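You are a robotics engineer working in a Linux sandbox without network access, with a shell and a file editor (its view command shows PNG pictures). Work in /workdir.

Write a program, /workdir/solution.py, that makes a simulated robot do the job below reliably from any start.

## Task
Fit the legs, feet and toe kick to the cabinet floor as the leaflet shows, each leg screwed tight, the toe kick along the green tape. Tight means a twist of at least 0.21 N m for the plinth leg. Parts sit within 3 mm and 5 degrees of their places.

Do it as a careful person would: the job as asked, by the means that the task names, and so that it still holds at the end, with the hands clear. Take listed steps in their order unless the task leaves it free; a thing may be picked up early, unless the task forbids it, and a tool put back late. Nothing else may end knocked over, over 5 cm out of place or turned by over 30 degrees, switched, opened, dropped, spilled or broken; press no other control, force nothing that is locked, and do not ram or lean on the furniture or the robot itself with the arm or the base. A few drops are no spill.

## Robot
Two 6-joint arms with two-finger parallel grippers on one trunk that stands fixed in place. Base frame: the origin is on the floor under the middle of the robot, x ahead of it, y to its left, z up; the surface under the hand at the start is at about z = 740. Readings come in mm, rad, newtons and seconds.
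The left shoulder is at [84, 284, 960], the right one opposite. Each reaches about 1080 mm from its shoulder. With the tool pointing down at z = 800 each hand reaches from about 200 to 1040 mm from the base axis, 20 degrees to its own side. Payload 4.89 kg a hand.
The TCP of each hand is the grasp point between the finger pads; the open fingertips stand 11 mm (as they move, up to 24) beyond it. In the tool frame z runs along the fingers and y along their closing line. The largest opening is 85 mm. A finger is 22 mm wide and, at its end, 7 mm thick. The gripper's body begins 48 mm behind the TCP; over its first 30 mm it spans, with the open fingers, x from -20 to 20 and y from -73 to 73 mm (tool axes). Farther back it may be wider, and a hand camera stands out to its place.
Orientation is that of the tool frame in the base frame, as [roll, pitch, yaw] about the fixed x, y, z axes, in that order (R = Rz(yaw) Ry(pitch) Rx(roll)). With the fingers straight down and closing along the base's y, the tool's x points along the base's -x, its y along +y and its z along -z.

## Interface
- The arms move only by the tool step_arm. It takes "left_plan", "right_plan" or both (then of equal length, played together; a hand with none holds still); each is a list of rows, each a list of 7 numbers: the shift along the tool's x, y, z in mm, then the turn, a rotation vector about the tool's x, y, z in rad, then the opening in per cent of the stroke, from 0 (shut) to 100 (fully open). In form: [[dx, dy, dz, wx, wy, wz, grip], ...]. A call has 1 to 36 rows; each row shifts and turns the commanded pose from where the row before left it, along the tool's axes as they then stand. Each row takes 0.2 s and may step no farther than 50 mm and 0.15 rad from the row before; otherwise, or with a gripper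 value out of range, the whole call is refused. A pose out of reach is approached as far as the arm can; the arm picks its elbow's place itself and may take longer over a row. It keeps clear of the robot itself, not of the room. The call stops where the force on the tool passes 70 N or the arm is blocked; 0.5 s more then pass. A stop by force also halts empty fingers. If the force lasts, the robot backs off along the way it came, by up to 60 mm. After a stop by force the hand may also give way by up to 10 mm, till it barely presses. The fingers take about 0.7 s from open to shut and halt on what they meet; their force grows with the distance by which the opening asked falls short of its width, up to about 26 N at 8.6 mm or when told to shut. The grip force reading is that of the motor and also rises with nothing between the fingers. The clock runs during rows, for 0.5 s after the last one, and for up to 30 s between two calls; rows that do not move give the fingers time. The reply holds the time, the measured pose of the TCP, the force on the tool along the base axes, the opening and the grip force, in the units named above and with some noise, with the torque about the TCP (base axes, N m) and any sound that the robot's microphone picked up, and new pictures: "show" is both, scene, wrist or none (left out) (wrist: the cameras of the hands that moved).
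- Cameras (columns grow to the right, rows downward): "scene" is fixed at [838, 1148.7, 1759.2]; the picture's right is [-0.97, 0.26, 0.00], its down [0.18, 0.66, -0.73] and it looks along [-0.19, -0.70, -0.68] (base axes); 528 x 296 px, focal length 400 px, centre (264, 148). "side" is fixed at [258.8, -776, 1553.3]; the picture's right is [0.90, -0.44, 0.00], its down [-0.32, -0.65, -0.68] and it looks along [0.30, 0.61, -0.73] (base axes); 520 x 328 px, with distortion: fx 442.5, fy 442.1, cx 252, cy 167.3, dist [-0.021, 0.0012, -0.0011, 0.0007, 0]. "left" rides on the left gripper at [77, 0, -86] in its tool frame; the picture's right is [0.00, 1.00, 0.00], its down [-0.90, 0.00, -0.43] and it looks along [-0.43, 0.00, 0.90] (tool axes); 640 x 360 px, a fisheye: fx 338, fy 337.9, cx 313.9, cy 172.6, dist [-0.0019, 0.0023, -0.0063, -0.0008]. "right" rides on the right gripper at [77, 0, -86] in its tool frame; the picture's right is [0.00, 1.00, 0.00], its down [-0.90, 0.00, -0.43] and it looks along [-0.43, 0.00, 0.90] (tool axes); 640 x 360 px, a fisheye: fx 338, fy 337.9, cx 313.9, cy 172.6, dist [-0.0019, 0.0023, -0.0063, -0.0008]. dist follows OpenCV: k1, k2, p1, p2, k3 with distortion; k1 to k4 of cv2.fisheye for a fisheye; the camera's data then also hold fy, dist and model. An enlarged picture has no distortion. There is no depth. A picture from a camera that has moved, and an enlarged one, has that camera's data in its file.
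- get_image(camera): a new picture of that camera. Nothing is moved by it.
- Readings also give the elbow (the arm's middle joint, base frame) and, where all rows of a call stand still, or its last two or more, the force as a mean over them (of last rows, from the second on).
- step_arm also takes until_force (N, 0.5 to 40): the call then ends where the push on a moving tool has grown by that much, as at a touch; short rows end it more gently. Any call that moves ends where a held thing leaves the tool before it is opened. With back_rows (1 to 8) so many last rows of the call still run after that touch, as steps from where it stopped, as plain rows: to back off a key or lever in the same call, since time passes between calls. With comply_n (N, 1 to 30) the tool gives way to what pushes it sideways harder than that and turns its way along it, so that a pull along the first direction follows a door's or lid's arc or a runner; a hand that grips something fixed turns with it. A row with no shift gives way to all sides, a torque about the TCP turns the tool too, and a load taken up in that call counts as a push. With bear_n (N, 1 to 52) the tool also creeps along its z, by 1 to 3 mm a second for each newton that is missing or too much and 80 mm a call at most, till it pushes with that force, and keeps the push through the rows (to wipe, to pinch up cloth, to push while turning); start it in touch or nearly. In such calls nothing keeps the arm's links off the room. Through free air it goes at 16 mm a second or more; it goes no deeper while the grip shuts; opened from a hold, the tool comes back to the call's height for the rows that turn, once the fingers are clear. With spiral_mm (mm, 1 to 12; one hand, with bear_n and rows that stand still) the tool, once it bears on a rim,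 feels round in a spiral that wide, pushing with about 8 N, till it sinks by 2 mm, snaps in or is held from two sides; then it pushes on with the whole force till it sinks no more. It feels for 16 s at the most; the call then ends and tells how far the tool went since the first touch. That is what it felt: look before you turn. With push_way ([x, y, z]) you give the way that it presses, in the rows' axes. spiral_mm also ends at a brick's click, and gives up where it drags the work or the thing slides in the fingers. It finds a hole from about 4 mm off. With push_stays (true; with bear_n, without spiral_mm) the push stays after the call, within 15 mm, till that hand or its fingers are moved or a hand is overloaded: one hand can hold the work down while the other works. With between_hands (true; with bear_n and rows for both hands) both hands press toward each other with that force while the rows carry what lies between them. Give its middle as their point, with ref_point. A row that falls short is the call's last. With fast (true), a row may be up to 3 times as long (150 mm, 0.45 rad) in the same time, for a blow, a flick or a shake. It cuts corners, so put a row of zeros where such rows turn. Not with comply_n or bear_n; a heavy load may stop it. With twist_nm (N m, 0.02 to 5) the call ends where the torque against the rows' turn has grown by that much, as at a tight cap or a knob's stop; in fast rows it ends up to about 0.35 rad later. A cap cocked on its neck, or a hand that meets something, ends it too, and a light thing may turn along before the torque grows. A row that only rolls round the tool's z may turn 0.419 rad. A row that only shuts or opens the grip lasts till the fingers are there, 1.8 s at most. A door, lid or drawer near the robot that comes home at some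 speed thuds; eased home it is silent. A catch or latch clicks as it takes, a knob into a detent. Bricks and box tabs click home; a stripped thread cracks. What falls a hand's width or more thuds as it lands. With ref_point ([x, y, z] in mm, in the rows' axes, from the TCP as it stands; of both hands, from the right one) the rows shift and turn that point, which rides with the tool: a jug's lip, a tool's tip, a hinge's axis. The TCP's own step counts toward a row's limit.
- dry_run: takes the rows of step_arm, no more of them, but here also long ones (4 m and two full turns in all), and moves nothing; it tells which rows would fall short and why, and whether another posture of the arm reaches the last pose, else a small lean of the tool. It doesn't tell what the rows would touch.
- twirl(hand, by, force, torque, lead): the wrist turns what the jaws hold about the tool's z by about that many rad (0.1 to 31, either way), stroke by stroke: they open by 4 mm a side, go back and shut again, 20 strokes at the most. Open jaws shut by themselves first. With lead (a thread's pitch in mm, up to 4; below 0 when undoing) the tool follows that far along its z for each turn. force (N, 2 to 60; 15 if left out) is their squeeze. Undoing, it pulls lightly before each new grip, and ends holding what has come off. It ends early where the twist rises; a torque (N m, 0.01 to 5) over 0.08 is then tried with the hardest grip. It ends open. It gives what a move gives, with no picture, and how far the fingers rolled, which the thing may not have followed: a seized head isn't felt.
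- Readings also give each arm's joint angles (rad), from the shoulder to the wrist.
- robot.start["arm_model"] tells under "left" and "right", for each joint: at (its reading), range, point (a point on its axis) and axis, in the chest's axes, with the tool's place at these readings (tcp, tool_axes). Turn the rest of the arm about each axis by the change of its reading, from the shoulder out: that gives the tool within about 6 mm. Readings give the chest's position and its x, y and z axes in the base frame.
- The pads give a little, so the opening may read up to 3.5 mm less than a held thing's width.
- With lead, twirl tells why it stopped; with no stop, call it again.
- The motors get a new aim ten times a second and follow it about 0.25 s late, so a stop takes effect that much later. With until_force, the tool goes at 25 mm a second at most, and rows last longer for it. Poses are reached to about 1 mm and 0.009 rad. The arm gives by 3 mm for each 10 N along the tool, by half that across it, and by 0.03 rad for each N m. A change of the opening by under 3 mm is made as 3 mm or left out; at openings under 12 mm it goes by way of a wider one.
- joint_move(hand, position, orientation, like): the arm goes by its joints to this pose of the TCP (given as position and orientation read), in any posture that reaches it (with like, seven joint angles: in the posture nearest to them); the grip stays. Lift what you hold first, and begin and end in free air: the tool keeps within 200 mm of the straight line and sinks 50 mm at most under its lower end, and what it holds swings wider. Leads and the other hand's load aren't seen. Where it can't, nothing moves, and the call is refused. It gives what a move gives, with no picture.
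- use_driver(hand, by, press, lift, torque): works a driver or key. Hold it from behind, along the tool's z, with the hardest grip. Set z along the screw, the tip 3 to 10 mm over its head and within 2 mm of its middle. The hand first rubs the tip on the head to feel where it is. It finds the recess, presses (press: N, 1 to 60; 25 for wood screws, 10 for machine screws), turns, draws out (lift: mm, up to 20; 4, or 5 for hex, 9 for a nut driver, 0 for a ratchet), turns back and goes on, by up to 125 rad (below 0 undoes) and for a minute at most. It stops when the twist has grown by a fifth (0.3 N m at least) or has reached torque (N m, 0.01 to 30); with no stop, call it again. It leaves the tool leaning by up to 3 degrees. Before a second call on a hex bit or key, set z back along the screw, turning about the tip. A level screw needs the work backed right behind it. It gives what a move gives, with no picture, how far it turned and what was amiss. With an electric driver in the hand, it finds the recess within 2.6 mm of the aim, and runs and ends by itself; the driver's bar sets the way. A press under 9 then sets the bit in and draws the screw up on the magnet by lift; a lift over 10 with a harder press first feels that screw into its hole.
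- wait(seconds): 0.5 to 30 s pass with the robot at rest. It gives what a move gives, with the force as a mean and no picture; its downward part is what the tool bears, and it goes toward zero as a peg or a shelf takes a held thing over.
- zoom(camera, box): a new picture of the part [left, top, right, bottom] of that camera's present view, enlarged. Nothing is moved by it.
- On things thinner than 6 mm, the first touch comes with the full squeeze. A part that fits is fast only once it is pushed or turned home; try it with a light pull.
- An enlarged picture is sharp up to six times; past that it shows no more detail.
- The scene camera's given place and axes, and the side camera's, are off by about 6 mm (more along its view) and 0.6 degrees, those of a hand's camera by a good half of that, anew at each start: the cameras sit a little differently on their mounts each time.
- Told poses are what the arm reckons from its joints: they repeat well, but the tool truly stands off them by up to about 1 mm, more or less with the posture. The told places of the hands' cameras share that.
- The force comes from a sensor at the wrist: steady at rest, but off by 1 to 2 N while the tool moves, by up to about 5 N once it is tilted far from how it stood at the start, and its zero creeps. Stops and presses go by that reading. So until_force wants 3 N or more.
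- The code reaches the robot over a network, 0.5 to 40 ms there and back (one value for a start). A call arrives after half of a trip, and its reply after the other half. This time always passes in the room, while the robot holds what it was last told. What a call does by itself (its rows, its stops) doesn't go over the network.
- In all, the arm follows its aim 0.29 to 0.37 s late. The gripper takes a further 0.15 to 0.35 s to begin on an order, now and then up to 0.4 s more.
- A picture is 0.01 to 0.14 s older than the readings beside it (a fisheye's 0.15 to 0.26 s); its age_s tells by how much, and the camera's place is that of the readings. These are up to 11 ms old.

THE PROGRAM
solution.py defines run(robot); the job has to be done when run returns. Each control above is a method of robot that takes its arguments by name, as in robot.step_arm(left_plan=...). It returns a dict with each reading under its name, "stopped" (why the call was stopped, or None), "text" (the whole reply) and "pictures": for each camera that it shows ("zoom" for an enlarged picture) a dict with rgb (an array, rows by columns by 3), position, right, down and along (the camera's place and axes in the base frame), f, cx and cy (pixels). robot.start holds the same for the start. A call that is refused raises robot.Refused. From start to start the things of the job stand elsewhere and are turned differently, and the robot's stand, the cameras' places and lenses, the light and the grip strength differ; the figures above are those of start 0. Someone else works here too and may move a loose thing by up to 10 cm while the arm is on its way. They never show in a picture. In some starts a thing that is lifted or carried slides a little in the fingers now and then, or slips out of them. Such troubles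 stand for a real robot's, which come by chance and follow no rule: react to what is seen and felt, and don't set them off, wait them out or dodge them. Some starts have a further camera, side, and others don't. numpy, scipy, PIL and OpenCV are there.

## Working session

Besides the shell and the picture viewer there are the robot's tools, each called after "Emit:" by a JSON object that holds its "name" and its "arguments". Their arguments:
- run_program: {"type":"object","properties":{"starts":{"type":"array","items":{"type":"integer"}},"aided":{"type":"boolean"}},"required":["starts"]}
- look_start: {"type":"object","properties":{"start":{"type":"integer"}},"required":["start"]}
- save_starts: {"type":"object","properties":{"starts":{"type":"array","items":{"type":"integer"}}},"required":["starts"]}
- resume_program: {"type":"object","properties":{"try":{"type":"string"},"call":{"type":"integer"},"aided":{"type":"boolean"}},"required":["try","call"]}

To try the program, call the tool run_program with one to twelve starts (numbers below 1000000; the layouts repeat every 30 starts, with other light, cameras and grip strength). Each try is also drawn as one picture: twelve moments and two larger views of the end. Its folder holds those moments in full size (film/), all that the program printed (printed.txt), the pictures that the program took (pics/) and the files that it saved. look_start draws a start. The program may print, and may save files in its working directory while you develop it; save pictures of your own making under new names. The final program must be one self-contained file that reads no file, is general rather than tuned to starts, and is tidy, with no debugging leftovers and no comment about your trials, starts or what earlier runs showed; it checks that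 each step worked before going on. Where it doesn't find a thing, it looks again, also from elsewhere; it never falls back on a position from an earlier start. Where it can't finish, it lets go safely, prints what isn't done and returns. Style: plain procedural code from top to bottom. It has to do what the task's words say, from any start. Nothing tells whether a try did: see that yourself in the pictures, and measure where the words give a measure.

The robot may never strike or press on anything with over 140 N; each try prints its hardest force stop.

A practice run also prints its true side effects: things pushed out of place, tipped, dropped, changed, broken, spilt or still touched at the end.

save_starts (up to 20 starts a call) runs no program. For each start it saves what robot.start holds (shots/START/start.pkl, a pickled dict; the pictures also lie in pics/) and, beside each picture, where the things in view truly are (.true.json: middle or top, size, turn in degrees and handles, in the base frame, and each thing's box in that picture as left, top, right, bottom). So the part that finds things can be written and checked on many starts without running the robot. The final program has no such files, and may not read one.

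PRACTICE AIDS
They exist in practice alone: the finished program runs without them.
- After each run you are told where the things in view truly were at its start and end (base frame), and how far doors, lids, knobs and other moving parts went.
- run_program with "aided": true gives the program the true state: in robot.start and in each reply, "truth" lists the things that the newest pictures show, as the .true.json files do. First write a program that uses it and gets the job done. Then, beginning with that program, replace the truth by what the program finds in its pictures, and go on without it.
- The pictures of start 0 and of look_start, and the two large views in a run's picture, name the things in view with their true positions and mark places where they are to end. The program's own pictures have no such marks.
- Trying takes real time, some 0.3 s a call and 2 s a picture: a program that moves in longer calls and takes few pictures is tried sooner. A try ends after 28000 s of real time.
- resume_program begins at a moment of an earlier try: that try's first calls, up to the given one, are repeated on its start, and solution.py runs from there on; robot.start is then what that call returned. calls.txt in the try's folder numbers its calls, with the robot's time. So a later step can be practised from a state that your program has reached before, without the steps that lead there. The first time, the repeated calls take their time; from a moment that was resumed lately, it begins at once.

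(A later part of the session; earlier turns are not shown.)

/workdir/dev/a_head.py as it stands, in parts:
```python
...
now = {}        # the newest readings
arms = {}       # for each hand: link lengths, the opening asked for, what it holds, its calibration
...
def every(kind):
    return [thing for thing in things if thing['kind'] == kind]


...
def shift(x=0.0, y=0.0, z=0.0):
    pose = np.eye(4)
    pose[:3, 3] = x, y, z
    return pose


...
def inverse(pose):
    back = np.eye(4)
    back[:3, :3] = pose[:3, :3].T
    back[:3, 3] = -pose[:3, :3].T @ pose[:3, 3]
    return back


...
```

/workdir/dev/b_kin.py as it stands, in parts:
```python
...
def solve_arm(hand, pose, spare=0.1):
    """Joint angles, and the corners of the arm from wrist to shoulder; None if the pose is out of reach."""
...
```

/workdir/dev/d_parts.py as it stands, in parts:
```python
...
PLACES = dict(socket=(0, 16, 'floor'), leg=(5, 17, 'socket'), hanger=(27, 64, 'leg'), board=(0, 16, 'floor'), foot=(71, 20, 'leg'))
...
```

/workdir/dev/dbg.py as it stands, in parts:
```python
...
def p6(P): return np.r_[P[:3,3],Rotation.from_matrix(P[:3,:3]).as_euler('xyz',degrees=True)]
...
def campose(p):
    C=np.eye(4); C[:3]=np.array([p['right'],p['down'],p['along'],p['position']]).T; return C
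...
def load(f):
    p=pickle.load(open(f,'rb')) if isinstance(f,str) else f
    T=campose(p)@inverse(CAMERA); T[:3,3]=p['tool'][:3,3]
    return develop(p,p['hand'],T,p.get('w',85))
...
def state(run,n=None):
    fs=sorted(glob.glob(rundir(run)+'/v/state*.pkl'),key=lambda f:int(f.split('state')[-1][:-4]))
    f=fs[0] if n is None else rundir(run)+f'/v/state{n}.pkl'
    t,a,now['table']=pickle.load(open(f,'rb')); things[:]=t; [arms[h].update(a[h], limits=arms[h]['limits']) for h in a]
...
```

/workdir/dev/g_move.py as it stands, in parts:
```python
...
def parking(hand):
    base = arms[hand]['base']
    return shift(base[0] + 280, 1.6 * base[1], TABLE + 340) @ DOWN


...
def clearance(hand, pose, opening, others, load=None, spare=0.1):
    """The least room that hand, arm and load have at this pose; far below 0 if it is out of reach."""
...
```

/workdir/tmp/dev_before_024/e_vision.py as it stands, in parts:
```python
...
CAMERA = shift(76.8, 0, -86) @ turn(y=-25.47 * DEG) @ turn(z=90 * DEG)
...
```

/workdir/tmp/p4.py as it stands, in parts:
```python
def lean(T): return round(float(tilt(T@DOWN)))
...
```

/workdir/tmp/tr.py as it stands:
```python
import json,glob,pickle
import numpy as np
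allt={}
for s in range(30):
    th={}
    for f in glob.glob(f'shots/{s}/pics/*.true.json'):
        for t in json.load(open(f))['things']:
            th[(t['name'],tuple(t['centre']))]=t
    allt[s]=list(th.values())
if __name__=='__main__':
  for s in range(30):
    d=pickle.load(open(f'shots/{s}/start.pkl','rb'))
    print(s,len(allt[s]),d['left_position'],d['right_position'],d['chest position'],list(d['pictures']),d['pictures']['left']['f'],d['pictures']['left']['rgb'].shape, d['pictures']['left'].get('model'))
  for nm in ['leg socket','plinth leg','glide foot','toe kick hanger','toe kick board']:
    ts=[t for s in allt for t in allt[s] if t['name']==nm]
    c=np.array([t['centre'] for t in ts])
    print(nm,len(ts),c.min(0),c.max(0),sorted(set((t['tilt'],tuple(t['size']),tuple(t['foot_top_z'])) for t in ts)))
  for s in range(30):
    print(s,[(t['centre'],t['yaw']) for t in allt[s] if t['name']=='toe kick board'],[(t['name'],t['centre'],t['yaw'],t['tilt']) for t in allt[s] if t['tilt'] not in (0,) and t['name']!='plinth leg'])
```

```bash
cd /workdir && cat dev/i_plan.py dev/j_hand.py dev/k_job.py
```

```text
# ---------------------------------------------------------------- choosing a grip

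HOVER = 55.0
MOST_LEAN = 78.0   # degrees
TIPPED = turn(y=70 * DEG)   # from here a part that is let go falls upright


@functools.lru_cache(None)
def grips(kind):
    """The ways to hold a part, as tool poses in its own frame, with its width and the length on which the pads bear."""
    tools, sizes = [], []
    for width, frame, yaws, wall, heights, depths in HOLDS[kind]:
        tip, axis = finger_tip(width), [(0, 0, z) for z in np.arange(*wall, 0.5)]
        turns = frame @ np.array([turn(z=yaw * DEG) for yaw in yaws])
        for height, depth, lean in itertools.product(heights, depths, range(-180, 180, 15)):
            tool = shift(z=height) @ turn(y=lean * DEG) @ DOWN @ shift(z=depth - tip)
            x, _, z = carry(inverse(tool), axis).T
            length = 0.5 * np.sum((abs(x) < 10) & (z < tip - 1) & (z > tip - 36))
            if length >= 4:
                tools.append(turns @ tool)
                sizes += [(width, length)] * len(turns)
    return np.vstack(tools), *np.transpose(sizes)


def above(tool, height):
    """The tool's pose, raised in the plane of its pads."""
    up = (0, 0, 1) - tool[2, 1] * tool[:3, 1]
    return shift(*up * height / norm(up)) @ tool


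def awkwardness(tools):
    """A cost that grows as the tool leans and as its closing line leaves the level."""
    lean, slant = tilt(tools @ DOWN), np.arcsin(abs(tools[..., 2, 1]).clip(0, 1)) / DEG
    return np.where((lean < MOST_LEAN) & (slant < 37), (lean / 45) ** 2 + (slant / 14) ** 2, np.inf)


def finger_room(hand, width, tool, rise, others):
    """A cost for the lack of room at this pose and on the way down to it, and the best opening."""
    best = np.inf, 0
    if not solve_arm(hand, above(tool, rise + 20)) or (shut := clearance(hand, tool, width, others)) < 0.7:
        return best
    for cost, extra in ((0, 18), (0.4, 10), (1.3, 5)):
        if cost + 4 / shut < best[0] and width + extra < 85:
            rooms = [clearance(hand, above(tool, height), width + extra, others) for height in (0, rise / 3, rise)]
            if min(rooms) > 0.7:
                best = min(best, (cost + 4 / min(shut, *rooms) + 4 / min(rooms[1:]), width + extra))
    return best


def twins(kind, grip):
    """Turns of a part about its own axis that make no difference."""
    if kind in ('leg', 'foot'):
        return np.array([turn(z=yaw * DEG - bearing(grip[:, 1])) for yaw in range(0, 360, 30)])
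    return np.array([UPRIGHT, turn(z=math.pi)] if kind == 'socket' else [UPRIGHT])


def plan_move(part, ends, rise):
    """The easiest way to take a part to one of these poses, which it enters from rise above; None if there is none."""
    kind, others, known = part['kind'], all_but(part), {}
    tools, widths, lengths = grips(kind)
    costs = awkwardness(part['pose'] @ tools) + 10 / lengths.clip(0, 20)
    if kind == 'leg':   # seen end on, it wouldn't show how it sits in the fingers
        cameras = (tools @ CAMERA)[:, :3, 3] - SHAPES[kind]['middle']
        costs += 3 * (abs(cameras[:, 2]) > 0.87 * norm(cameras))
    for tried in part.get('tried', ()):
        costs += 0.4 * (norm(tools[:, :3, 3] - tried[:3, 3]) < 8) + 0.4 * (abs(tools[:, :3, 1] @ tried[:3, 1]) > 0.9)
    lean = np.min([abs(tilt(tools @ DOWN) - tilt(end)) for end in ends], 0)
    least = np.where(lean < MOST_LEAN, (lean / 45) ** 2, np.inf)
    best = dict(cost=30)
    for number in np.argsort(costs + least):
        grip, width = tools[number], widths[number]
        if costs[number] + least[number] + 2 >= best['cost']:
            break
        fingers = hand_balls(round(width + 3))
        if gap(carry(part['pose'] @ grip, fingers[:, :3]), fingers[:, 3], [part]) < 1.2:
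            continue
        for hand in HANDS:
            cramped, opening = finger_room(hand, width, part['pose'] @ grip, HOVER, others)
            so_far = costs[number] + cramped + 0.7 * (hand != hand_for(part['pose'][:3, 3]))
            if so_far + least[number] + 0.5 >= best['cost']:
                continue
            goals = (np.array(ends)[:, None] @ twins(kind, grip)).reshape(-1, 4, 4)
            for goal, cost in zip(goals, so_far + awkwardness(goals @ grip)):
                if cost + 0.5 < best['cost']:
                    key = hand, (goal @ grip + 1e-4).round(2).tobytes()
                    if key not in known:
                        known[key] = finger_room(hand, width, goal @ grip, max(rise, HOVER), others)
                    if cost + known[key][0] < best['cost']:
                        best = dict(cost=cost + known[key][0], hand=hand, grip=grip, width=width, opening=opening,
                                    end=goal, release=known[key][1], rise=rise)
    return best if 'hand' in best else None


def free_spots(part):
    """Roomy spots near the part and within easy reach, on the stretch of table that the things found have marked out."""
    size, spots = SHAPES[part['kind']]['half'].max(), []
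    grid = [np.array([x, y, TABLE + 10]) for x in range(400, 860, 25) for y in range(-600, 601, 25)
            if cv2.pointPolygonTest(now['table'], (x, y), True) > 20]
    for spot in sorted(grid, key=lambda spot: 0.04 * norm(spot - part['pose'][:3, 3]) + 0.05 * abs(spot[0] - 550)
                       - gap(spot[None], size, all_but(part), 60)):
        if len(spots) < 3 and all(norm(spot - other) > 100 for other in spots):
            spots.append(spot)
    return spots


def plan_aside(part):
    """A way to set the part down on a free spot: upright, or else as much nearer to upright as the hand can turn it."""
    kind = part['kind']
    for attitude in (UPRIGHT, turn(y=90 * DEG) if kind == 'leg' else TIPPED, part['pose']):
        poses = [turn(z=yaw * DEG) @ resting(kind, attitude) for yaw in range(0, 360, 30)]
        if attitude is UPRIGHT:
            poses = poses[:1] if kind in ('leg', 'foot') else poses
        elif attitude is not TIPPED:
            poses = sorted(poses, key=lambda pose: 3 * pose[0, 2] - pose[0, 0])[:3]   # its top toward the robot
        if plan := plan_move(part, [shift(*spot[:2], TABLE) @ pose for spot in free_spots(part) for pose in poses], 10):
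            return dict(plan, tipped=attitude is TIPPED)
    return None


# ---------------------------------------------------------------- handling a part

def feel(robot, hand, pose, force):
    """Moves toward the pose, gently at both ends, till the push has grown by that force; gives how far it stays short."""
    fine = way(hand, tool_pose(hand), pose, 1.2)
    follow(robot, hand, fine[:-4][:10] + fine[12:-4:3] + fine[-4:], until_force=force)
    return norm(tool_pose(hand)[:3, 3] - pose[:3, 3])


def feel_around(robot, hand, force):
    """Bears down and circles till what the hand holds has found its way in."""
    note(robot.step_arm(**{hand + '_plan': [[0] * 7] * 6}, bear_n=force, spiral_mm=4,
                        push_way=(-tool_pose(hand)[2, :3]).tolist()))


def is_held(hand, plan):
    return abs(now[hand + '_gripper_width'] - plan['width']) < 3


def let_go(robot, hand, opening, rise=HOVER):
    set_fingers(robot, hand, opening)
    arms[hand]['load'] = None
    go(robot, hand, above(tool_pose(hand), rise), 12)


def pick_up(robot, part, plan):
    hand, kind, tool = plan['hand'], part['kind'], part['pose'] @ plan['grip']
    park(robot, other_hand(hand))
    set_fingers(robot, hand, plan['opening'])
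    travel(robot, hand, above(tool, HOVER), rest=4)
    if not still_there([snap(robot, hand, corners(kind, part['pose']), 10)], part, 0.42):
        raise Trouble(f'the {kind} has been moved')
    if not follow(robot, hand, way(hand, tool_pose(hand), tool, 5), until_force=6)['stopped']:
        go(robot, hand, tool, exact=True)
        set_fingers(robot, hand, 0)
    if not is_held(hand, plan):
        let_go(robot, hand, plan['opening'])
        raise Trouble(f'the fingers have missed the {kind}')
    part['grip'] = inverse(part['pose']) @ tool_pose(hand)
    arms[hand]['load'] = part
    go(robot, hand, shift(z=max(plan['rise'], HOVER)) @ tool, 10)


def see_load(robot, part, plan):
    """Finds how the part sits in the fingers. Gives its goal, as the same pictures show what it goes onto."""
    hand, kind, end, tool = plan['hand'], part['kind'], plan['end'], tool_pose(plan['hand'])
    pose = tool @ inverse(part['grip'])
    if not is_held(hand, plan):
        raise Trouble(f'the {kind} has slipped')
    if kind == 'board':
        helper = other_hand(hand)
        clip = carry(pose, [(-20, 125 * np.sign(arms[helper]['base'][1] * pose[1, 1]), 30)])
        views = [look(robot, helper, clip, 300, 110, lean=50, heading=bearing(pose[:, 0]) + aside * DEG) for aside in (-50, 50)]
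        park(robot, helper)
    else:
        views = [snap(robot, hand, np.vstack([corners(kind, pose), corners(kind, end)]), 12)]
    closing = turn(z=bearing(part['grip'][:, 1]) - 90 * DEG)
    reaches, starts = (4, 2.5, 1.5, 0.8, 0.5), [pose @ turn(z=yaw * DEG) for yaw in (0, -7, 7)]
    pose, share = best_fit(views, kind, starts, (4, 1, 4, 0.001, 0.001, 4), reaches, axes=pose @ closing)
    starts = [above(tool, -sag) @ shift(aside) @ turn(y=swing / SHAPES[kind]['half'].max()) @ inverse(tool) @ pose
              for sag, aside, swing in itertools.product(range(0, 29, 7), (0, -6, 6), (0, -8, 8, -16, 16))]
    slid, better = best_fit(views, kind, starts, (4, 1, 4, 0.001, 8, 4), reaches, axes=pose @ closing, doubt=0.006)
    if strayed(kind, slid, pose) > 1 and better > share + 0.02:
        pose, share = slid, better
    if share < 0.4:
        raise Trouble(f'the {kind} cannot be made out in the fingers')
    part['grip'] = inverse(pose) @ tool
    if base := plan.get('base'):
        others = [thing for thing in all_but(base) if thing is not part] + [dict(kind=kind, pose=pose)]
        seen, share = best_fit(views, base['kind'], [base['pose']], (1, 1, 0.5, 0.001, 0.001, 0.001), others=others)
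        if share > 0.5:
            end = shift(*seen[:3, 3] - base['seat'][:3, 3]) @ end
    return end @ part['grip']


def tip_over(robot, part, plan):
    """Lets a part that stands tipped on the table fall upright between the fingers."""
    set_fingers(robot, plan['hand'], plan['release'])
    note(robot.wait(seconds=1))
    lowest = min(corners(part['kind'], part['pose']), key=lambda corner: corner[2])
    part['pose'] = shift(*lowest) @ turn(*-part['pose'][:3, 1] * tilt(TIPPED) * DEG) @ shift(*-lowest) @ part['pose']


def put_down(robot, part, plan):
    hand, rise = plan['hand'], plan['rise']
    travel(robot, hand, shift(z=rise + 20) @ plan['end'] @ part['grip'], rest=4)
    for attempt in range(3):
        goal = see_load(robot, part, plan)
        go(robot, hand, shift(z=rise) @ goal, 10, exact=True)
        if feel(robot, hand, shift(z=-1) @ goal, 5) > 3 and 'base' in plan and is_held(hand, plan):
            feel_around(robot, hand, 6)
        if tool_pose(hand)[2, 3] < goal[2, 3] + 2.5:
            part['pose'] = plan['end']
            if plan.get('tipped'):
                tip_over(robot, part, plan)
            let_go(robot, hand, plan['release'], max(rise, HOVER))
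            return
        go(robot, hand, shift(z=goal[2, 3] + rise + 20 - tool_pose(hand)[2, 3]) @ tool_pose(hand), 8, rest=4)
    raise Trouble(f'the {part["kind"]} does not go down')


def move_part(robot, part, plan):
    part.setdefault('tried', []).append(plan['grip'])
    pick_up(robot, part, plan)
    put_down(robot, part, plan)


def empty_hands(robot):
    """Puts back what a hand still holds; what has slipped out is expected on the table below."""
    for hand in HANDS:
        if part := arms[hand]['load']:
            if set_fingers(robot, hand, 0) > 4:
                travel(robot, hand, shift(z=HOVER) @ part['pose'] @ part['grip'])
                feel(robot, hand, part['pose'] @ part['grip'], 5)
            else:
                part['pose'] = shift(*tool_pose(hand)[:2, 3], TABLE) @ resting(part['kind'], UPRIGHT)
            let_go(robot, hand, min(now[hand + '_gripper_width'] + 10, 85))


def stand_back(robot):
    try:
        empty_hands(robot)
        for hand in HANDS:
            park(robot, hand)
    except (Trouble, robot.Refused) as trouble:
        print(f'The hands could not be parked: {trouble}.')


def screw_tight(robot, leg, seat):
    """Takes the leg from above and turns it till the twist is well over what counts as tight."""
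    hand = hand_for(seat[:3, 3])
    tool = shift(*carry(seat, (0, 0, 86))) @ turn(z=bearing(seat[:3, 3] - arms[hand]['base'])) @ DOWN
    park(robot, other_hand(hand))
    set_fingers(robot, hand, 52)
    travel(robot, hand, above(tool, HOVER))
    tight = False
    if feel(robot, hand, tool, 6) < 2:
        for call in range(5):
            reply = note(robot.twirl(hand=hand, by=31, force=15, torque=0.28, lead=1.25))
            if tight := 'rose to the torque' in reply['text']:
                break
    let_go(robot, hand, 52)
    if not tight:
        raise Trouble('the leg has not become tight')
    leg['pose'] = seat
    return True


# ---------------------------------------------------------------- the job

def seats(kind):
    floor, height = every('floor')[0]['pose'], FLOOR_TOP + PLACES[kind][0]
    spots = dict(hanger=STUDS[:2], board=[(116.1, 0)]).get(kind, STUDS)
    return [floor @ shift(x, y, height) @ turn(z=90 * DEG * (kind == 'socket')) for x, y in spots]


def free_seats(kind):
    taken = [part.get('place') for part in every(kind)]
    return {number: seat for number, seat in enumerate(seats(kind)) if number not in taken}


def sits_in(part, seat, proud=0.0):
    """Whether the part is in this seat, or stands over it by no more than proud."""
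    kind, off = part['kind'], inverse(seat) @ part['pose']
    x, y, z = middle(kind, off) - SHAPES[kind]['middle']
    yaw = 0 if kind in ('leg', 'foot') else wrap(bearing(off[:, 0]) / DEG, 180 if kind == 'socket' else 360)
    return norm([x, y, z - np.clip(z, 0, proud)]) < 2.3 and math.hypot(tilt(off), yaw) < 3.5


def set_aside(robot, part):
    """Moves the part to a free spot, or if it is hemmed in, one of its neighbours."""
    def apart(other):
        return norm(middle(other['kind'], other['pose']) - middle(part['kind'], part['pose']))

    for other in sorted((other for other in loose_parts() if apart(other) < 120), key=apart):
        if other is not part:
            locate(robot, other)
        if plan := plan_aside(other):
            move_part(robot, other, plan)
            return
    raise Trouble(f'there is no room to take hold of the {part["kind"]}')


def clear_seats(robot, kind):
    """Sets aside the parts that would be hit or shut in by those of this kind."""
    fitted = [dict(kind=kind, pose=seat) for seat in free_seats(kind).values()]
    for part in loose_parts():
        if part['kind'] != kind and gap(corners(part['kind'], part['pose']), 0, fitted) < 20:
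            locate(robot, part)
            set_aside(robot, part)


def fit_part(robot, part):
    """Looks at the part and takes the next step with it, till it is seen to be in place."""
    kind, free, tight = part['kind'], free_seats(part['kind']), False
    thread = THREAD * (kind == 'leg')
    for step in range(6):
        locate(robot, part)
        number = min(free, key=lambda number: norm(free[number][:3, 3] - part['pose'][:3, 3]))
        if sits_in(part, free[number]) and (tight or not thread):
            part.update(place=number, seat=free[number])
            return
        if thread and not tight and sits_in(part, free[number], thread):
            tight = screw_tight(robot, part, free[number])
        elif plan := plan_move(part, [shift(z=thread) @ seat for seat in free.values()], PLACES[kind][1] + 4):
            base = min(every(PLACES[kind][2]), key=lambda thing: norm(thing['pose'][:2, 3] - plan['end'][:2, 3]))
            move_part(robot, part, dict(plan, base=base))
        else:
            set_aside(robot, part)
    raise Trouble(f'the {kind} does not come to sit in its place')


def next_kind():
    return next((kind for kind in PLACES if free_seats(kind)), None)


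def fit_next(robot, kind):
    """Fits one part of this kind; if that fails, another one has its turn first."""
    clear_seats(robot, kind)
    parts = [part for part in loose_parts() if part['kind'] == kind]
    if not parts:
        search(robot, kind)
        raise Trouble(f'a {kind} was missing')
    things[:] = all_but(parts[0]) + parts[:1]
    fit_part(robot, parts[0])


def check_fitted(robot):
    """Looks again at the fitted parts that nothing holds down; one that has left its place counts as loose."""
    for part in [thing for thing in things if 'place' in thing]:
        locks = [other for other in every(LOCKED_BY.get(part['kind'])) if 'place' in other]
        if gap(corners(part['kind'], part['pose']), 0, locks) > 10:
            if not (inspect(robot, part) and sits_in(part, part['seat'])):
                del part['place']


def unfitted():
    return {kind: KIT[kind][0] - sum('place' in part for part in every(kind)) for kind in PLACES}


def assemble(robot):
    """Takes up the job from where it stands, and does the rest of it."""
    if 'table' not in now:
        take_stock(robot)
    if any(arms[hand]['load'] for hand in HANDS):
        empty_hands(robot)
        check_fitted(robot)
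    while next_kind():
        fit_next(robot, next_kind())
    check_fitted(robot)
    if next_kind():
        raise Trouble(f'a {next_kind()} has left its place')


def run(robot):
    note(robot.start)
    for hand in HANDS:
        learn_arm(hand)
    fewest = math.inf
    while len(setbacks) < 12:
        try:
            assemble(robot)
            break
        except (Trouble, robot.Refused) as trouble:
            print(f'Setback: {trouble}.')
            if sum(unfitted().values()) < fewest:
                fewest = sum(unfitted().values())
                setbacks.clear()
            setbacks.append(str(trouble))
    stand_back(robot)
    if any(unfitted().values()):
        print('Not fitted:', ', '.join(f'{count} x {kind}' for kind, count in unfitted().items() if count))
    else:
        print('All parts are fitted, and the legs are tight.')
```

```bash
cd /workdir && ls runs/027_start341 runs/027_start341/film; ls runs/027_start341/pics | tail -5; cat mk.sh t.sh; cat dev/spy.py; cat dev/a_head.py
```

```text
runs/027_start341:
calls.txt
film
film.png
pics
printed.txt
solution.py

runs/027_start341/film:
00_0s.png
01_25s.png
02_51s.png
03_103s.png
04_158s.png
05_204s.png
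06_286s.png
07_358s.png
08_447s.png
09_702s.png
10_918s.png
11_1132s.png
342_zoom.png
346_zoom.json
346_zoom.png
355_zoom.json
355_zoom.png
#!/bin/bash
# mk.sh [final | STATEFILE]
cd /workdir
if [ "$1" = final ]; then cat dev/[a-z]_*.py > solution.py; exit; fi
cat dev/[a-z]_*.py dev/spy.py > solution.py
if [ -n "$1" ]; then python3 - "$1" >> solution.py <<'P'
import sys,pickle
print('RESUME =',repr(open(sys.argv[1],'rb').read()))
print('ARM_MODEL =',repr(pickle.load(open('shots/0/start.pkl','rb'))['arm_model']))
P
fi
python3 -m py_compile solution.py
#!/bin/bash
# runs the python on stdin after the library
cd /workdir; f=$(mktemp tmp/t_XXXX.py); cat dev/[a-z]_*.py dev/dbg.py - > $f; python3 $f "$@"; rm $f


# ---- development only
import pickle, time, traceback, os, warnings
warnings.filterwarnings('ignore', 'Gimbal')
np.set_printoptions(precision=1, suppress=True, linewidth=200)
LOG = open('log.txt', 'w')
NAMES = {'leg socket': 'socket', 'plinth leg': 'leg', 'glide foot': 'foot', 'toe kick hanger': 'hanger', 'toe kick board': 'board'}
COUNT = dict(call=0, view=0, depth=0)
def log(*a): print(' ' * COUNT['depth'], *a, file=LOG, flush=True)
def p6(P): return np.r_[P[:3, 3], Rotation.from_matrix(P[:3, :3]).as_euler('xyz', degrees=True)]
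def rel(A, B): return np.r_[(inverse(A) @ B)[:3, 3], turn_between(A, B) / DEG]
class Spy:
    def __init__(self, robot): self._r = robot
    def __getattr__(self, name):
        f = getattr(self._r, name)
        if name in ('start', 'Refused'): return f
        def call(**k):
            t0 = time.time(); r = f(**k); COUNT['call'] += 1; COUNT[name] = round(COUNT.get(name, 0) + time.time() - t0, 1)
            if 'truth' in r and name == 'zoom': now['truth'] = r['truth']
            if name == 'zoom': return r
            h = k.get('hand') or ('left' if 'left_plan' in k else 'right')
            extra = [l for l in r['text'].split('\n') if not l.startswith(('left_', 'right_', 'chest', 't:', 'left j', 'right j'))]
            opts = {a: b for a, b in k.items() if not a.endswith('_plan') and a != 'hand'}
            log(f"#{COUNT['call']} t={r['t']:.0f} ({time.time() - t0:.0f}) {name} {h[0]} n={len(k.get(h + '_plan', []))}", opts or '', np.array(r[h + '_position']), 'F', np.array(r[h + '_force']), 'w', r[h + '_gripper_width'], extra or '')
            return r
        return call
def truth_miss(kind, pose):
    c = [np.r_[np.array(t['centre']) - middle(kind, pose), t['tilt']] for t in now.get('truth') or [] if NAMES.get(t['name']) == kind]
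    return min(c, key=lambda v: norm(v[:3])) if c else ''
def spy(name, before=None, after=None):
    f = globals()[name]
    def g(*a, **k):
        if before: log(name, *before(*a, **k))
        COUNT['depth'] += 1; t0 = time.process_time()
        try: r = f(*a, **k)
        except Trouble as e: log('TROUBLE', name, e); raise
        finally: COUNT['depth'] -= 1
        if after: log('=' + name, *after(r, *a, **k), f'{time.process_time() - t0:.0f}s')
        return r
    globals()[name] = g
_develop = develop
os.makedirs('v', exist_ok=True)
def develop(picture, hand, tool, opening):
    v = _develop(picture, hand, tool, opening); v['n'] = COUNT['view']; COUNT['view'] += 1
    p = dict(picture, hand=hand, tool=tool, w=opening, correction=arms[hand]['correction']); p['rgb'] = cv2.imencode('.jpg', p['rgb'], [cv2.IMWRITE_JPEG_QUALITY, 97])[1]
    pickle.dump(p, open(f"v/{v['n']}.pkl", 'wb'))
    return v
FITS = open('fits.pkl', 'wb')
def after_fit(r, views, kind, starts, *a, **k):
    pickle.dump(dict(views=[v['n'] for v in views], kind=kind, starts=starts, pose=r[0], share=r[1], a=a, k=k), FITS); FITS.flush()
    return kind, [v['n'] for v in views], f'{r[1]:.2f}', p6(r[0]), 'moved', middle(kind, r[0]) - middle(kind, starts[0]), f'{norm(turn_between(starts[0], r[0])) / DEG:.1f}', 'true', truth_miss(kind, r[0])
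spy('best_fit', None, after_fit)
def checkpoint():
    pickle.dump((things, arms, now.get('table')), open(f"v/state{COUNT['call']}.pkl", 'wb'))
    return f"state{COUNT['call']}"
spy('fit_part', lambda robot, part: (part['kind'], p6(part['pose']), checkpoint()))
for _n in ('inspect', 'pick_up', 'put_down', 'screw_tight'):
    spy(_n, lambda robot, part, *a, **k: (part['kind'],), (lambda r, *a, **k: (r,)) if _n == 'inspect' else None)
spy('see_load', lambda *a: ())
spy('check_fitted', lambda *a: (checkpoint(),))
spy('empty_hands', lambda *a: (checkpoint(),))
spy('search', lambda robot, *a: a)
spy('survey', lambda robot, *a: a)
spy('still_there', None, lambda r, views, part, least: (r, part['kind'], [v['n'] for v in views][:3], np.round(colour(best_views(views, part['kind'], part['pose']), part['kind'], part['pose']), 2).tolist(), round(fit(best_views(views, part['kind'], part['pose']), part['kind'], part['pose'], (1,) * 6, (2, 1.2), others=all_but(part))[1], 2)))
spy('plan_move', None, lambda r, part, *a, **k: (None,) if r is None else (r['hand'], f"{r['cost']:.1f}", r['opening'], r['release'], 'lean', round(tilt(part['pose'] @ r['grip'] @ DOWN)), round(tilt(r['end'] @ r['grip'] @ DOWN)), 'end', p6(r['end'])))
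spy('calibrate', None, lambda r, hand, *a: (hand, p6(r[0]), f'{r[1]:.2f}'))
spy('take_stock', None, lambda r, *a: ({k: missing(k) for k in KIT if missing(k)},))
_run = run
def run(robot):
    global take_stock
    t0 = time.time()
    if RESUME:
        def take_stock(robot):
            t, a, now['table'] = pickle.loads(RESUME); things[:] = t; [arms[h].update(a[h], limits=arms[h]['limits']) for h in a]
        robot.start.setdefault('arm_model', ARM_MODEL)
        robot.start['pictures'] = {h: robot.get_image(camera=h)['pictures'][h] for h in HANDS}
    try: _run(Spy(robot))
    except Exception: traceback.print_exc(); log(traceback.format_exc())
    checkpoint()
    print('real', round(time.time() - t0), 'cpu', round(time.process_time()), 'MB', __import__('resource').getrusage(0).ru_maxrss // 1024)
RESUME = None
DROPS = {}
_follow = follow
RNG = np.random.default_rng()
def follow(robot, hand, poses, **options):
    load = arms[hand]['load']
    if load and not options and len(poses) > 11 and not load.get('dropped') and RNG.random() < DROPS.get(load['kind'], 0) and COUNT.get('drop' + load['kind'], 0) < DROPS['most']:
        k = int(RNG.integers(0, len(poses) - 8)); load['dropped'] = True
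        COUNT['drop' + load['kind']] = COUNT.get('drop' + load['kind'], 0) + 1
        rows, before = [], tool_pose(hand)
        for i, pose in enumerate(poses[:min(k + 4, 36)]):
            rows.append([round(float(v), 5) for v in [*(inverse(before) @ pose)[:3, 3], *turn_between(before, pose), (now[hand + '_gripper_width'] + 5) / 0.85 * (i >= min(k, 32))]]); before = pose
        log('DROP', load['kind'], k, len(poses), p6(poses[k]))
        note(robot.step_arm(**{hand + '_plan': rows})); set_fingers(robot, hand, 0)
        return dict(stopped='test drop of ' + load['kind'])
    return _follow(robot, hand, poses, **options)
"""Fits sockets, legs, hangers, toe kick and feet to the cabinet floor, in the leaflet's order.

Lengths are in mm, angles in rad, and a pose is a 4 x 4 matrix in the base frame.
"""
import functools
import itertools
import math

import cv2
import numpy as np
from scipy.spatial.transform import Rotation

DEG = math.pi / 180
TABLE = 740.0
HANDS = ('left', 'right')

now = {}        # the newest readings
arms = {}       # for each hand: link lengths, the opening asked for, what it holds, its calibration
things = []     # all that has been found on the table
setbacks = []   # what has gone wrong since the job last got further


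class Trouble(Exception):
    """A step has not worked."""


def every(kind):
    return [thing for thing in things if thing['kind'] == kind]


def all_but(left_out):
    return [thing for thing in things if thing is not left_out]


def loose_parts():
    return [thing for thing in things if thing['kind'] in PLACES and 'place' not in thing]


# ---------------------------------------------------------------- poses

def shift(x=0.0, y=0.0, z=0.0):
    pose = np.eye(4)
    pose[:3, 3] = x, y, z
    return pose


def turn(x=0.0, y=0.0, z=0.0):
    pose = np.eye(4)
    pose[:3, :3] = cv2.Rodrigues(np.array([x, y, z], float))[0]
    return pose


def inverse(pose):
    back = np.eye(4)
    back[:3, :3] = pose[:3, :3].T
    back[:3, 3] = -pose[:3, :3].T @ pose[:3, 3]
    return back


def carry(pose, points):
    return np.asarray(points, float) @ pose[:3, :3].T + pose[:3, 3]


def turn_between(one, other):
    return Rotation.from_matrix(one[:3, :3].T @ other[:3, :3]).as_rotvec()


def norm(vectors):
    return np.sqrt(np.sum(np.square(vectors), axis=-1))


def tilt(pose):
    """Degrees between the pose's z axis and the vertical."""
    return np.arccos(pose[..., 2, 2].clip(-1, 1)) / DEG


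def bearing(vector):
    return math.atan2(vector[1], vector[0])


def wrap(angle, period=2 * math.pi):
    return (angle + period / 2) % period - period / 2


DOWN = turn(y=math.pi)
```

```bash
cd /workdir && cat runs/027_start341/pics/355_zoom.json; echo; cat runs/027_start341/pics/346_zoom.json; echo; cat dev/dbg.py; cat tmp/p4.py; cat runs/027_start315/printed.txt
```

```text
{"position": [446.1, 95.6, 984.7], "right": [0.0094, -1.0, 0.0024], "down": [-0.6477, -0.0079, -0.7619], "along": [0.7619, 0.0055, -0.6477], "f": 826.6, "cx": 325.9, "cy": 98.1, "age_s": 0.187}
{"position": [644.5, 149.2, 888.8], "right": [-0.141, 0.9752, 0.1707], "down": [0.7629, -0.0029, 0.6466], "along": [0.631, 0.2213, -0.7436], "f": 1113.1, "cx": 310.6, "cy": 270.1, "age_s": 0.182}
import pickle,glob,sys,time
np.set_printoptions(precision=2,suppress=True,linewidth=170)
def p6(P): return np.r_[P[:3,3],Rotation.from_matrix(P[:3,:3]).as_euler('xyz',degrees=True)]
def overlay(view,items,crop=True,size=500):
    im=(view['image']**2*190).clip(0,255).astype(np.uint8)
    allp=[outline(view,k,P)[1] for k,P in items]; px=np.vstack(allp)
    lo,hi=(px.min(0)-15,px.max(0)+15) if crop and len(px) else (np.zeros(2),np.array([640.,640]))
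    c=(lo+hi)/2; s=size/max(hi-lo)
    M=np.array([[s,0,size/2-s*c[0]],[0,s,size/2-s*c[1]]])
    im=cv2.warpAffine(im,M,(size,size),flags=cv2.INTER_CUBIC)
    for q in px@M[:,:2].T+M[:,2]: cv2.circle(im,tuple((q*8).round().astype(int)),6,(255,0,0),-1,cv2.LINE_AA,3)
    return im
def sheet(ims,cols,name='tmp/m.png'):
    while len(ims)%cols: ims=ims+[ims[0]*0]
    cv2.imwrite(name,np.vstack([np.hstack(ims[i:i+cols]) for i in range(0,len(ims),cols)])[:,:,::-1])
def campose(p):
    C=np.eye(4); C[:3]=np.array([p['right'],p['down'],p['along'],p['position']]).T; return C
note(pickle.load(open('/workdir/shots/0/start.pkl','rb')))
for h in HANDS: learn_arm(h)
def load(f):
    p=pickle.load(open(f,'rb')) if isinstance(f,str) else f
    T=campose(p)@inverse(CAMERA); T[:3,3]=p['tool'][:3,3]
    return develop(p,p['hand'],T,p.get('w',85))
SURVEYS=sorted(glob.glob('/workdir/runs/01[123]_start*/survey.pkl'),key=lambda f:int(f.split('start')[1].split('/')[0])%30)
CAL=pickle.load(open('/workdir/tmp/cal.pkl','rb'))
sys.path.insert(0,'/workdir/tmp')
from tr import allt
NAMES={'leg socket':'socket','plinth leg':'leg','glide foot':'foot','toe kick hanger':'hanger','toe kick board':'board','cabinet leg leaflet':'leaflet'}
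def scene(k):
    RAW,A,T=pickle.load(open(SURVEYS[k],'rb'))
    for h in HANDS: arms[h].update(A[h],limits=arms[h]['limits']); arms[h].update(CAL[k][h])
    V=[develop(p,p['hand'],shift(*arms[p['hand']]['correction'])@p['tool'],p['w']) for i,p in enumerate(RAW) if i not in (21,27)]
    things[:]=[dict(kind='floor',pose=CAL[k]['floor'])]
    F=CAL[k]['floor']
    T=[(NAMES[t['name']],np.array(t['centre'],float),t) for t in allt[k]]
    T+=[('leg_rack',carry(F,(145,324,6)),{}),('foot_rack',carry(F,(113.5,-307,12)),{}),('stand',carry(F,(50.5,-439,10)),{})]
    return V,T
def miss_of(T,kind,pose): return min([norm(middle(kind,pose)[:2]-c[:2]) for k,c,_ in T if k==kind],default=-1)
import warnings; warnings.filterwarnings('ignore')
def rundir(n): return glob.glob(f'/workdir/runs/{n}*')[0]
def state(run,n=None):
    fs=sorted(glob.glob(rundir(run)+'/v/state*.pkl'),key=lambda f:int(f.split('state')[-1][:-4]))
    f=fs[0] if n is None else rundir(run)+f'/v/state{n}.pkl'
    t,a,now['table']=pickle.load(open(f,'rb')); things[:]=t; [arms[h].update(a[h], limits=arms[h]['limits']) for h in a]
def vw(run,n):
    p=pickle.load(open(rundir(run)+f'/v/{n}.pkl','rb')); p['rgb']=cv2.imdecode(p['rgb'],1)
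    return develop(p,p['hand'],shift(*arms[p['hand']]['correction']-p['correction'])@p['tool'],p['w'])
def fits(run):
    f=open(rundir(run)+'/fits.pkl','rb'); out=[]
    while True:
        try: out.append(pickle.load(f))
        except EOFError: return out
def rel(A, B): return np.r_[(inverse(A) @ B)[:3, 3], turn_between(A, B) / DEG]
def lean(T): return round(float(tilt(T@DOWN)))
import collections
rng=np.random.default_rng(int(sys.argv[1]))
files=sorted(glob.glob('tmp/things*.pkl'))
for rep in range(3):
  things[:]=pickle.load(open(files[rng.integers(len(files))],'rb'))
  now['table']=cv2.convexHull(np.vstack([corners(t['kind'],t['pose'])[:,:2] for t in things if t['kind']!='wall']).astype(np.float32))
  for kind in ('socket','hanger','foot','leg'):
    for att in [r[0] for r in RESTS[kind][1:]]+[OVERTURNED]*(kind in('leg','hanger')):
        part=every(kind)[0]; keep=part['pose']; t0=time.process_time()
        while True:
            part['pose']=shift(rng.uniform(380,900),rng.uniform(-550,550),TABLE)@turn(z=rng.uniform(0,7))@resting(kind,att)
            if gap(corners(kind,part['pose']),0,all_but(part))>1 and not overlaps(kind,part['pose'],all_but(part)): break
        plan=plan_move(part,seats(kind),30); how='seat'
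        if not plan: plan=plan_aside(part); how='aside'
        print(kind,round(tilt(att)),how,'gap',round(gap(corners(kind,part['pose']),0,all_but(part))),part['pose'][:2,3].round(),plan and (plan['hand'][0],round(float(plan['cost']),1),float(plan['width']),lean(part['pose']@plan['grip']),lean(plan['end']@plan['grip']),'->',round(tilt(plan['end']))),round(time.process_time()-t0),flush=True)
        part['pose']=keep
Setback: the socket has been moved.
Setback: a socket was not where it had been.
Setback: the right arm falls short of its aim.
Setback: the right arm falls short of its aim.
Setback: the right arm falls short of its aim.
Setback: the right arm falls short of its aim.
All parts are fitted, and the legs are tight.
```

View /workdir/runs/027_start341/film.png

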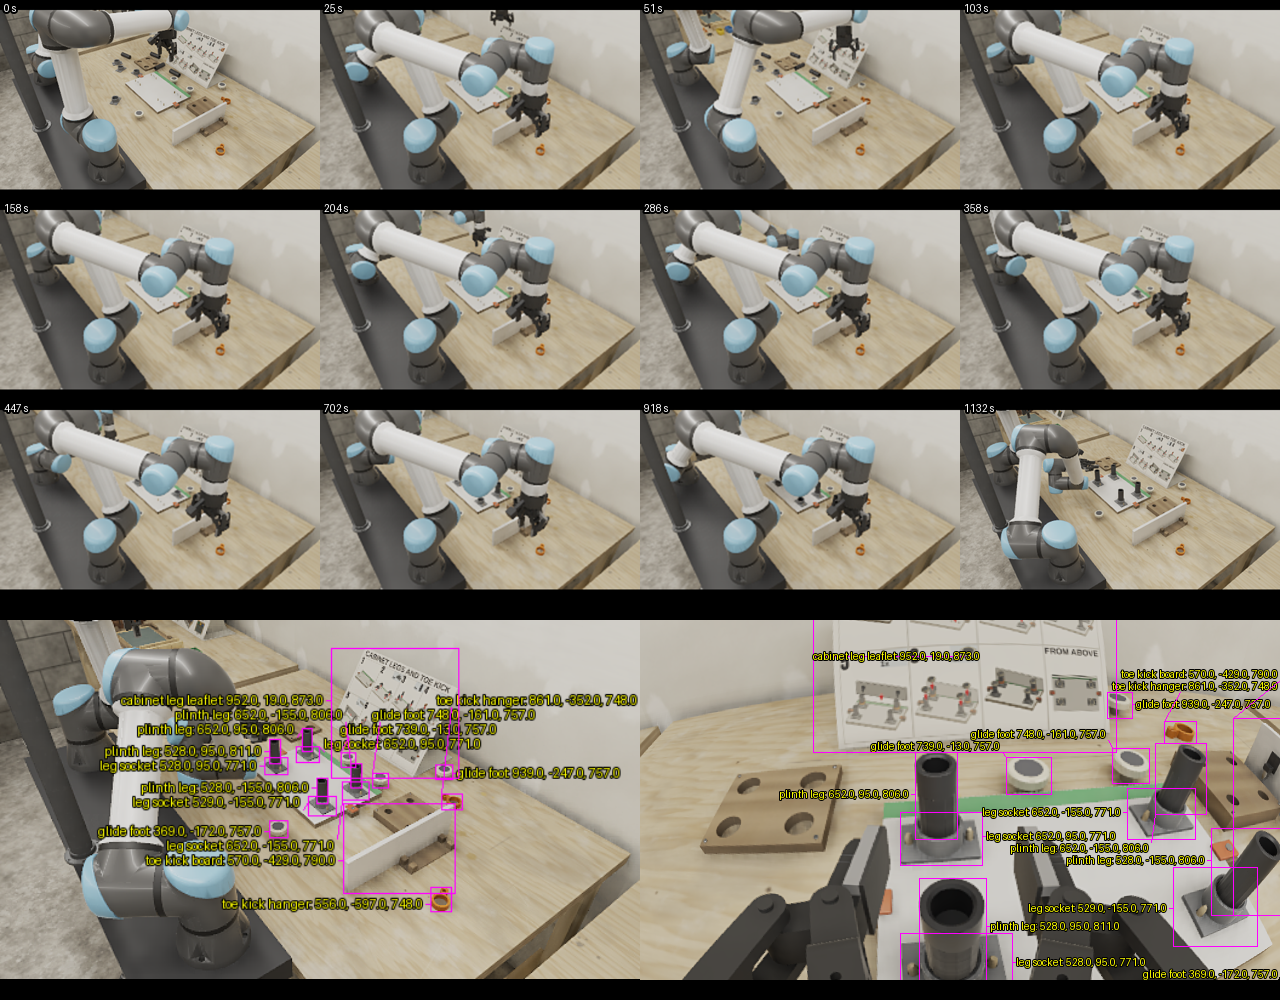

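```bash
cd /workdir && export OMP_NUM_THREADS=1; ls tmp/things*; ls runs | grep -E "start(11|41|71|131|15|45|75|135)$"; cat dev/h_stock.py; cat dev/c_shapes.py | sed -n 1,200p | grep -n "def gap" -A22
```

```text
tmp/things0.pkl
tmp/things1.pkl
tmp/things10.pkl
tmp/things11.pkl
tmp/things12.pkl
tmp/things13.pkl
tmp/things14.pkl
tmp/things15.pkl
tmp/things16.pkl
tmp/things17.pkl
tmp/things18.pkl
tmp/things19.pkl
tmp/things2.pkl
tmp/things20.pkl
tmp/things21.pkl
tmp/things22.pkl
tmp/things23.pkl
tmp/things24.pkl
tmp/things25.pkl
tmp/things26.pkl
tmp/things27.pkl
tmp/things28.pkl
tmp/things29.pkl
tmp/things3.pkl
tmp/things4.pkl
tmp/things5.pkl
tmp/things6.pkl
tmp/things7.pkl
tmp/things8.pkl
tmp/things9.pkl
011_start71
012_start75
020_start131
021_start135


# ---------------------------------------------------------------- taking stock

def hand_for(point):
    """The hand that is at work, if the point is within its easy reach, or else the nearer one."""
    far = {hand: norm(arms[hand]['base'][:2] - point[:2]) for hand in HANDS}
    return min(HANDS, key=lambda hand: far[hand] - 300 * (far[hand] < 800 and not is_parked(hand)))


def inspect(robot, part):
    """Looks closely at a thing from two sides and corrects its pose; False if it isn't there."""
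    kind, pose = part['kind'], part['pose']
    hand = hand_for(middle(kind, pose))
    outward = bearing(middle(kind, pose) - arms[hand]['base'])
    headings = [outward - 50 * DEG, outward + 50 * DEG]
    if kind == 'board' or abs(pose[2, 2]) < 0.3:
        axis = pose[:3, 0 if kind == 'board' else 2]
        headings = [bearing(axis), bearing(-axis)]
    away = max(250, 2.1 * SHAPES[kind]['half'].max())
    views = [look(robot, hand, corners(kind, pose), away, 15, lean=32, heading=heading, ignore=part) for heading in headings]
    others, slack = all_but(part), (4, 4, 2, 3, 3, 6)
    starts = [shift(x, y) @ pose for x, y in ((0, 0), (6, 0), (-6, 0), (0, 6), (0, -6))]
    pose, share = best_fit(views, kind, starts, slack, (6, 4, 2, 1.2), others=others)
    if kind in ('socket', 'hanger'):   # their rings match at any turn
        pose, share = best_fit(views, kind, [pose @ turn(z=yaw * DEG) for yaw in range(0, 360, 12)], slack, (3, 1.2), others=others)
    if kind in FLIPS:
        pose = max((pose, pose @ FLIPS[kind]), key=lambda start: evidence(views, kind, start, others))
    pose, share = best_fit(views, kind, [pose], slack, (1.5, 1, 0.7), others=others)
    if share < (0.8 if not has_colour(views, kind, pose) else 0.5 if kind == 'board' else 0.62):
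        return False
    if tilt(pose) < 1.5:
        pose = shift(*middle(kind, pose)) @ turn(z=bearing(pose[:, 0])) @ shift(*-SHAPES[kind]['middle'])
    part['pose'] = pose
    return True


def missing(kind):
    return KIT[kind][0] - len(every(kind))


def find(robot, area, kinds, heights=(0,), askew=False):
    """Adds the things of these kinds that the map shows; doubtful ones get a closer look."""
    found = [(worth, kind, pose) for kind in kinds if missing(kind)
             for worth, pose in candidates(area, kind, missing(kind) + 4, heights, askew)]
    for worth, kind, pose in sorted(found, key=lambda candidate: -candidate[0]):
        if missing(kind) and worth > 0.6 and not overlaps(kind, pose, things):
            thing = dict(kind=kind, pose=pose)
            if worth > PLAIN or kind not in PLACES or inspect(robot, thing) and not overlaps(kind, thing['pose'], things):
                things.append(thing)


def find_fixtures(robot, views):
    floor = every('floor')[0]['pose']
    find(robot, chart(views, floor[:2, 3] + (130, -600), floor[:2, 3] + (600, 600), 4), ['leaflet'])
    if every('leaflet') and not every('wall'):
        back = carry(inverse(floor), corners('leaflet', every('leaflet')[0]['pose']))[:, 0].max()
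        wall, share = best_fit([view for view in views if eye(view)[0, 3] > 750], 'wall',
                               [floor @ shift(back + x) for x in range(0, 100, 12)], (9, 0.01, 0.01, 0.01, 0.01, 0.5),
                               (7, 4, 2), others=things)
        things.append(dict(kind='wall', pose=wall @ shift(-8) if share > 0.5 else floor @ shift(back)))
    find(robot, chart(views, *WORKTOP, 4), ['leg_rack', 'foot_rack'])


def find_parts(robot, views, stretch=WORKTOP, heights=(0,)):
    find(robot, chart(views, *WORKTOP, 4), ['board'], (*heights, 4))
    area = chart(views, *stretch)
    find(robot, area, ['hanger', 'leg'], heights)
    find(robot, area, ['socket', 'foot'], (*heights, 6))
    for board in every('board'):
        if missing('stand') and board['pose'][2, 3] > TABLE + 2:
            under = shift(*board['pose'][:2, 3], TABLE) @ turn(z=bearing(board['pose'][:, 1]))
            pose, _ = best_fit(best_views(views, 'stand', under, 6), 'stand', [under @ shift(x) for x in range(-40, 41, 10)],
                               (2, 2, 0.01, 0.01, 0.01, 1), (5, 3, 2, 1.2), others=things)
            things.append(dict(kind='stand', pose=pose))
    find(robot, area, ['stand'])
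    find(robot, area, ['hanger', 'leg', 'socket', 'foot'], (*heights, 6))


def take_stock(robot):
    things.clear()
    for hand in HANDS:
        arms[hand].update(mount=np.eye(4), correction=np.zeros(3))
    seen = {hand: survey(robot, hand) for hand in HANDS}
    views = seen['left'] + seen['right']
    floor = dict(kind='floor', pose=settle_floor(views, floor_guesses(views)))
    things.append(floor)
    for hand in HANDS[::-1]:
        calibrate_on_floor(robot, hand, floor, seen[hand])
    views = seen['left'] + seen['right']
    for lean in (0, 15):
        if lean and any(missing(kind) for kind in KIT):
            views += survey(robot, 'left', lean) + survey(robot, 'right', lean)
        find_fixtures(robot, views)
        find_parts(robot, views)
    spread = [corners(thing['kind'], thing['pose'])[:, :2] for thing in things if thing['kind'] != 'wall']
    now['table'] = cv2.convexHull(np.vstack(spread).astype(np.float32))


def still_there(views, part, least):
    """Whether the pictures show that share of a part's edges where it was last seen."""
    return fit(views, part['kind'], part['pose'], (1, 1, 1, 1, 1, 1), (2, 1.2), others=all_but(part))[1] > least


def forget(part):
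    things[:] = all_but(part)
    now['lost ' + part['kind']] = np.append(middle(part['kind'], part['pose'])[:2], TABLE)


def forget_moved(views, parts):
    for part in parts:
        best = best_views(views, part['kind'], part['pose'])
        if not still_there(best, part, 0.55 if has_colour(best, part['kind'], part['pose']) else 0.8):
            forget(part)


def search(robot, kind):
    """Looks for a lost part: around its last place, all over the table, and then for one that lies askew."""
    spot = now.get('lost ' + kind, every('floor')[0]['pose'][:3, 3])
    hand, near = hand_for(spot), (spot[:2] - 190, spot[:2] + 190)
    outward = bearing(spot - arms[hand]['base'])
    close = [look(robot, hand, [spot], 340, 300, lean=15, heading=outward + aside * DEG) for aside in (-110, 0, 110)]
    forget_moved(close, [part for part in loose_parts() if norm(part['pose'][:3, 3] - spot) < 130])
    find_parts(robot, close, near, (0, 16, 24, 44))
    if any(map(missing, PLACES)):
        wide = survey(robot, 'left', 8) + survey(robot, 'right', 8)
        forget_moved(wide, loose_parts())
        find_parts(robot, wide, WORKTOP, (0, 16, 24))
        find_parts(robot, wide, WORKTOP, (32, 44, 88))
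    if missing(kind) and kind != 'board':
        close += [look(robot, hand, [spot], 340, 300, lean=28, heading=outward + aside * DEG) for aside in (-55, 55, 180)]
        find(robot, chart(close, *near), [kind], (0, 12, 24), askew=True)


def locate(robot, part):
    """Finds just where a part is; if it has gone from its last place, the plan has to be made anew."""
    if not inspect(robot, part):
        forget(part)
        search(robot, part['kind'])
        raise Trouble(f'a {part["kind"]} was not where it had been')
80:def gap(points, radii, others, most=30.0):
81-    """The least room between some balls and the given things."""
82-    radii = np.broadcast_to(radii, len(points))
83-    for thing in others:
84-        local, form = carry(inverse(thing['pose']), points), SHAPES[thing['kind']]
85-        near = (abs(local - form['middle']) - form['half']).max(1) - radii < most
86-        if near.any():
87-            most = min(most, (distance(thing['kind'], local[near]) - radii[near]).min())
88-    return most
89-
90-
91-def middle(kind, pose):
92-    return carry(pose, SHAPES[kind]['middle'])
93-
94-
95-def corners(kind, pose):
96-    return carry(pose, SHAPES[kind]['hull'])
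97-
98-
99-def strayed(kind, pose, other):
100-    return norm(corners(kind, pose) - corners(kind, other)).max()
101-
102-
```

```bash
cd /workdir && export OMP_NUM_THREADS=1; ls runs/020_start131/v/state* | sort -V | tr '\n' ' '; ./t.sh <<'E'
import json
for f in sorted(glob.glob('runs/020_start131/v/state*'),key=lambda f:int(f.split('state')[-1][:-4])):
    n=int(f.split('state')[-1][:-4]); state('020_start131',n)
    if sum('place' in t for t in every('leg'))==4: break
print(n,[(t['kind'],t['pose'][:3,3].round()) for t in things])
p=json.load(open('runs/027_start341/pics/355_zoom.json'))
T=campose(p); U,_,Vt=np.linalg.svd(T[:3,:3]); T[:3,:3]=U@Vt; T=T@inverse(CAMERA)
print(p6(T), lean(T))
def setpose(h,T):
    now[h+'_position']=T[:3,3]-arms[h]['correction']; now[h+'_orientation']=Rotation.from_matrix(T[:3,:3]).as_euler('xyz')
setpose('left',parking('left'))
print(PLACES)
for dz in (-55,-30,0,10,30,60,100,150):
    P=shift(z=dz)@T
    print(dz,solve_arm('right',P,0)[0],clearance('right',P,46,things,None,0),clearance('right',P,46,things,None,0.02))
print(arms['right']['limits'], arms['right'])
E
```

```text
runs/020_start131/v/state77.pkl runs/020_start131/v/state100.pkl runs/020_start131/v/state122.pkl runs/020_start131/v/state144.pkl runs/020_start131/v/state167.pkl runs/020_start131/v/state205.pkl runs/020_start131/v/state241.pkl runs/020_start131/v/state278.pkl runs/020_start131/v/state314.pkl runs/020_start131/v/state339.pkl runs/020_start131/v/state400.pkl runs/020_start131/v/state427.pkl runs/020_start131/v/state451.pkl runs/020_start131/v/state477.pkl runs/020_start131/v/state502.pkl runs/020_start131/v/state526.pkl runs/020_start131/v/state542.pkl runs/020_start131/v/state543.pkl 314 [('floor', array([590., -31., 740.])), ('leaflet', array([853.,  16., 740.])),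 ('wall', array([1072.,  -32.,  740.])), ('leg_rack', array([733., 291., 740.])), ('foot_rack', array([ 702., -339.,  740.])), ('board', array([ 569., -440.,  740.])), ('hanger', array([ 546., -603.,  740.])), ('foot', array([ 368., -174.,  740.])), ('foot', array([ 747., -162.,  741.])), ('foot', array([ 938., -249.,  741.])), ('foot', array([738., -14., 741.])), ('stand', array([ 640., -471.,  740.])), ('socket', array([528.,  94., 758.])), ('socket', array([ 528., -156.,  758.])), ('socket', array([652.,  94., 758.])), ('socket', array([ 652., -156.,  758.])), ('leg', array([ 652., -156.,  763.])), ('leg', array([652.,  94., 763.])), ('leg', array([ 528., -156.,  763.])), ('leg', array([528.,  94., 763.])), ('hanger', array([ 861., -364.,  740.]))]Traceback (most recent call last):
  File "/workdir/tmp/t_YkpV.py", line 1489, in <module>
    print(p6(T), lean(T))
                 ^^^^
NameError: name 'lean' is not defined. Did you mean: 'len'?
```

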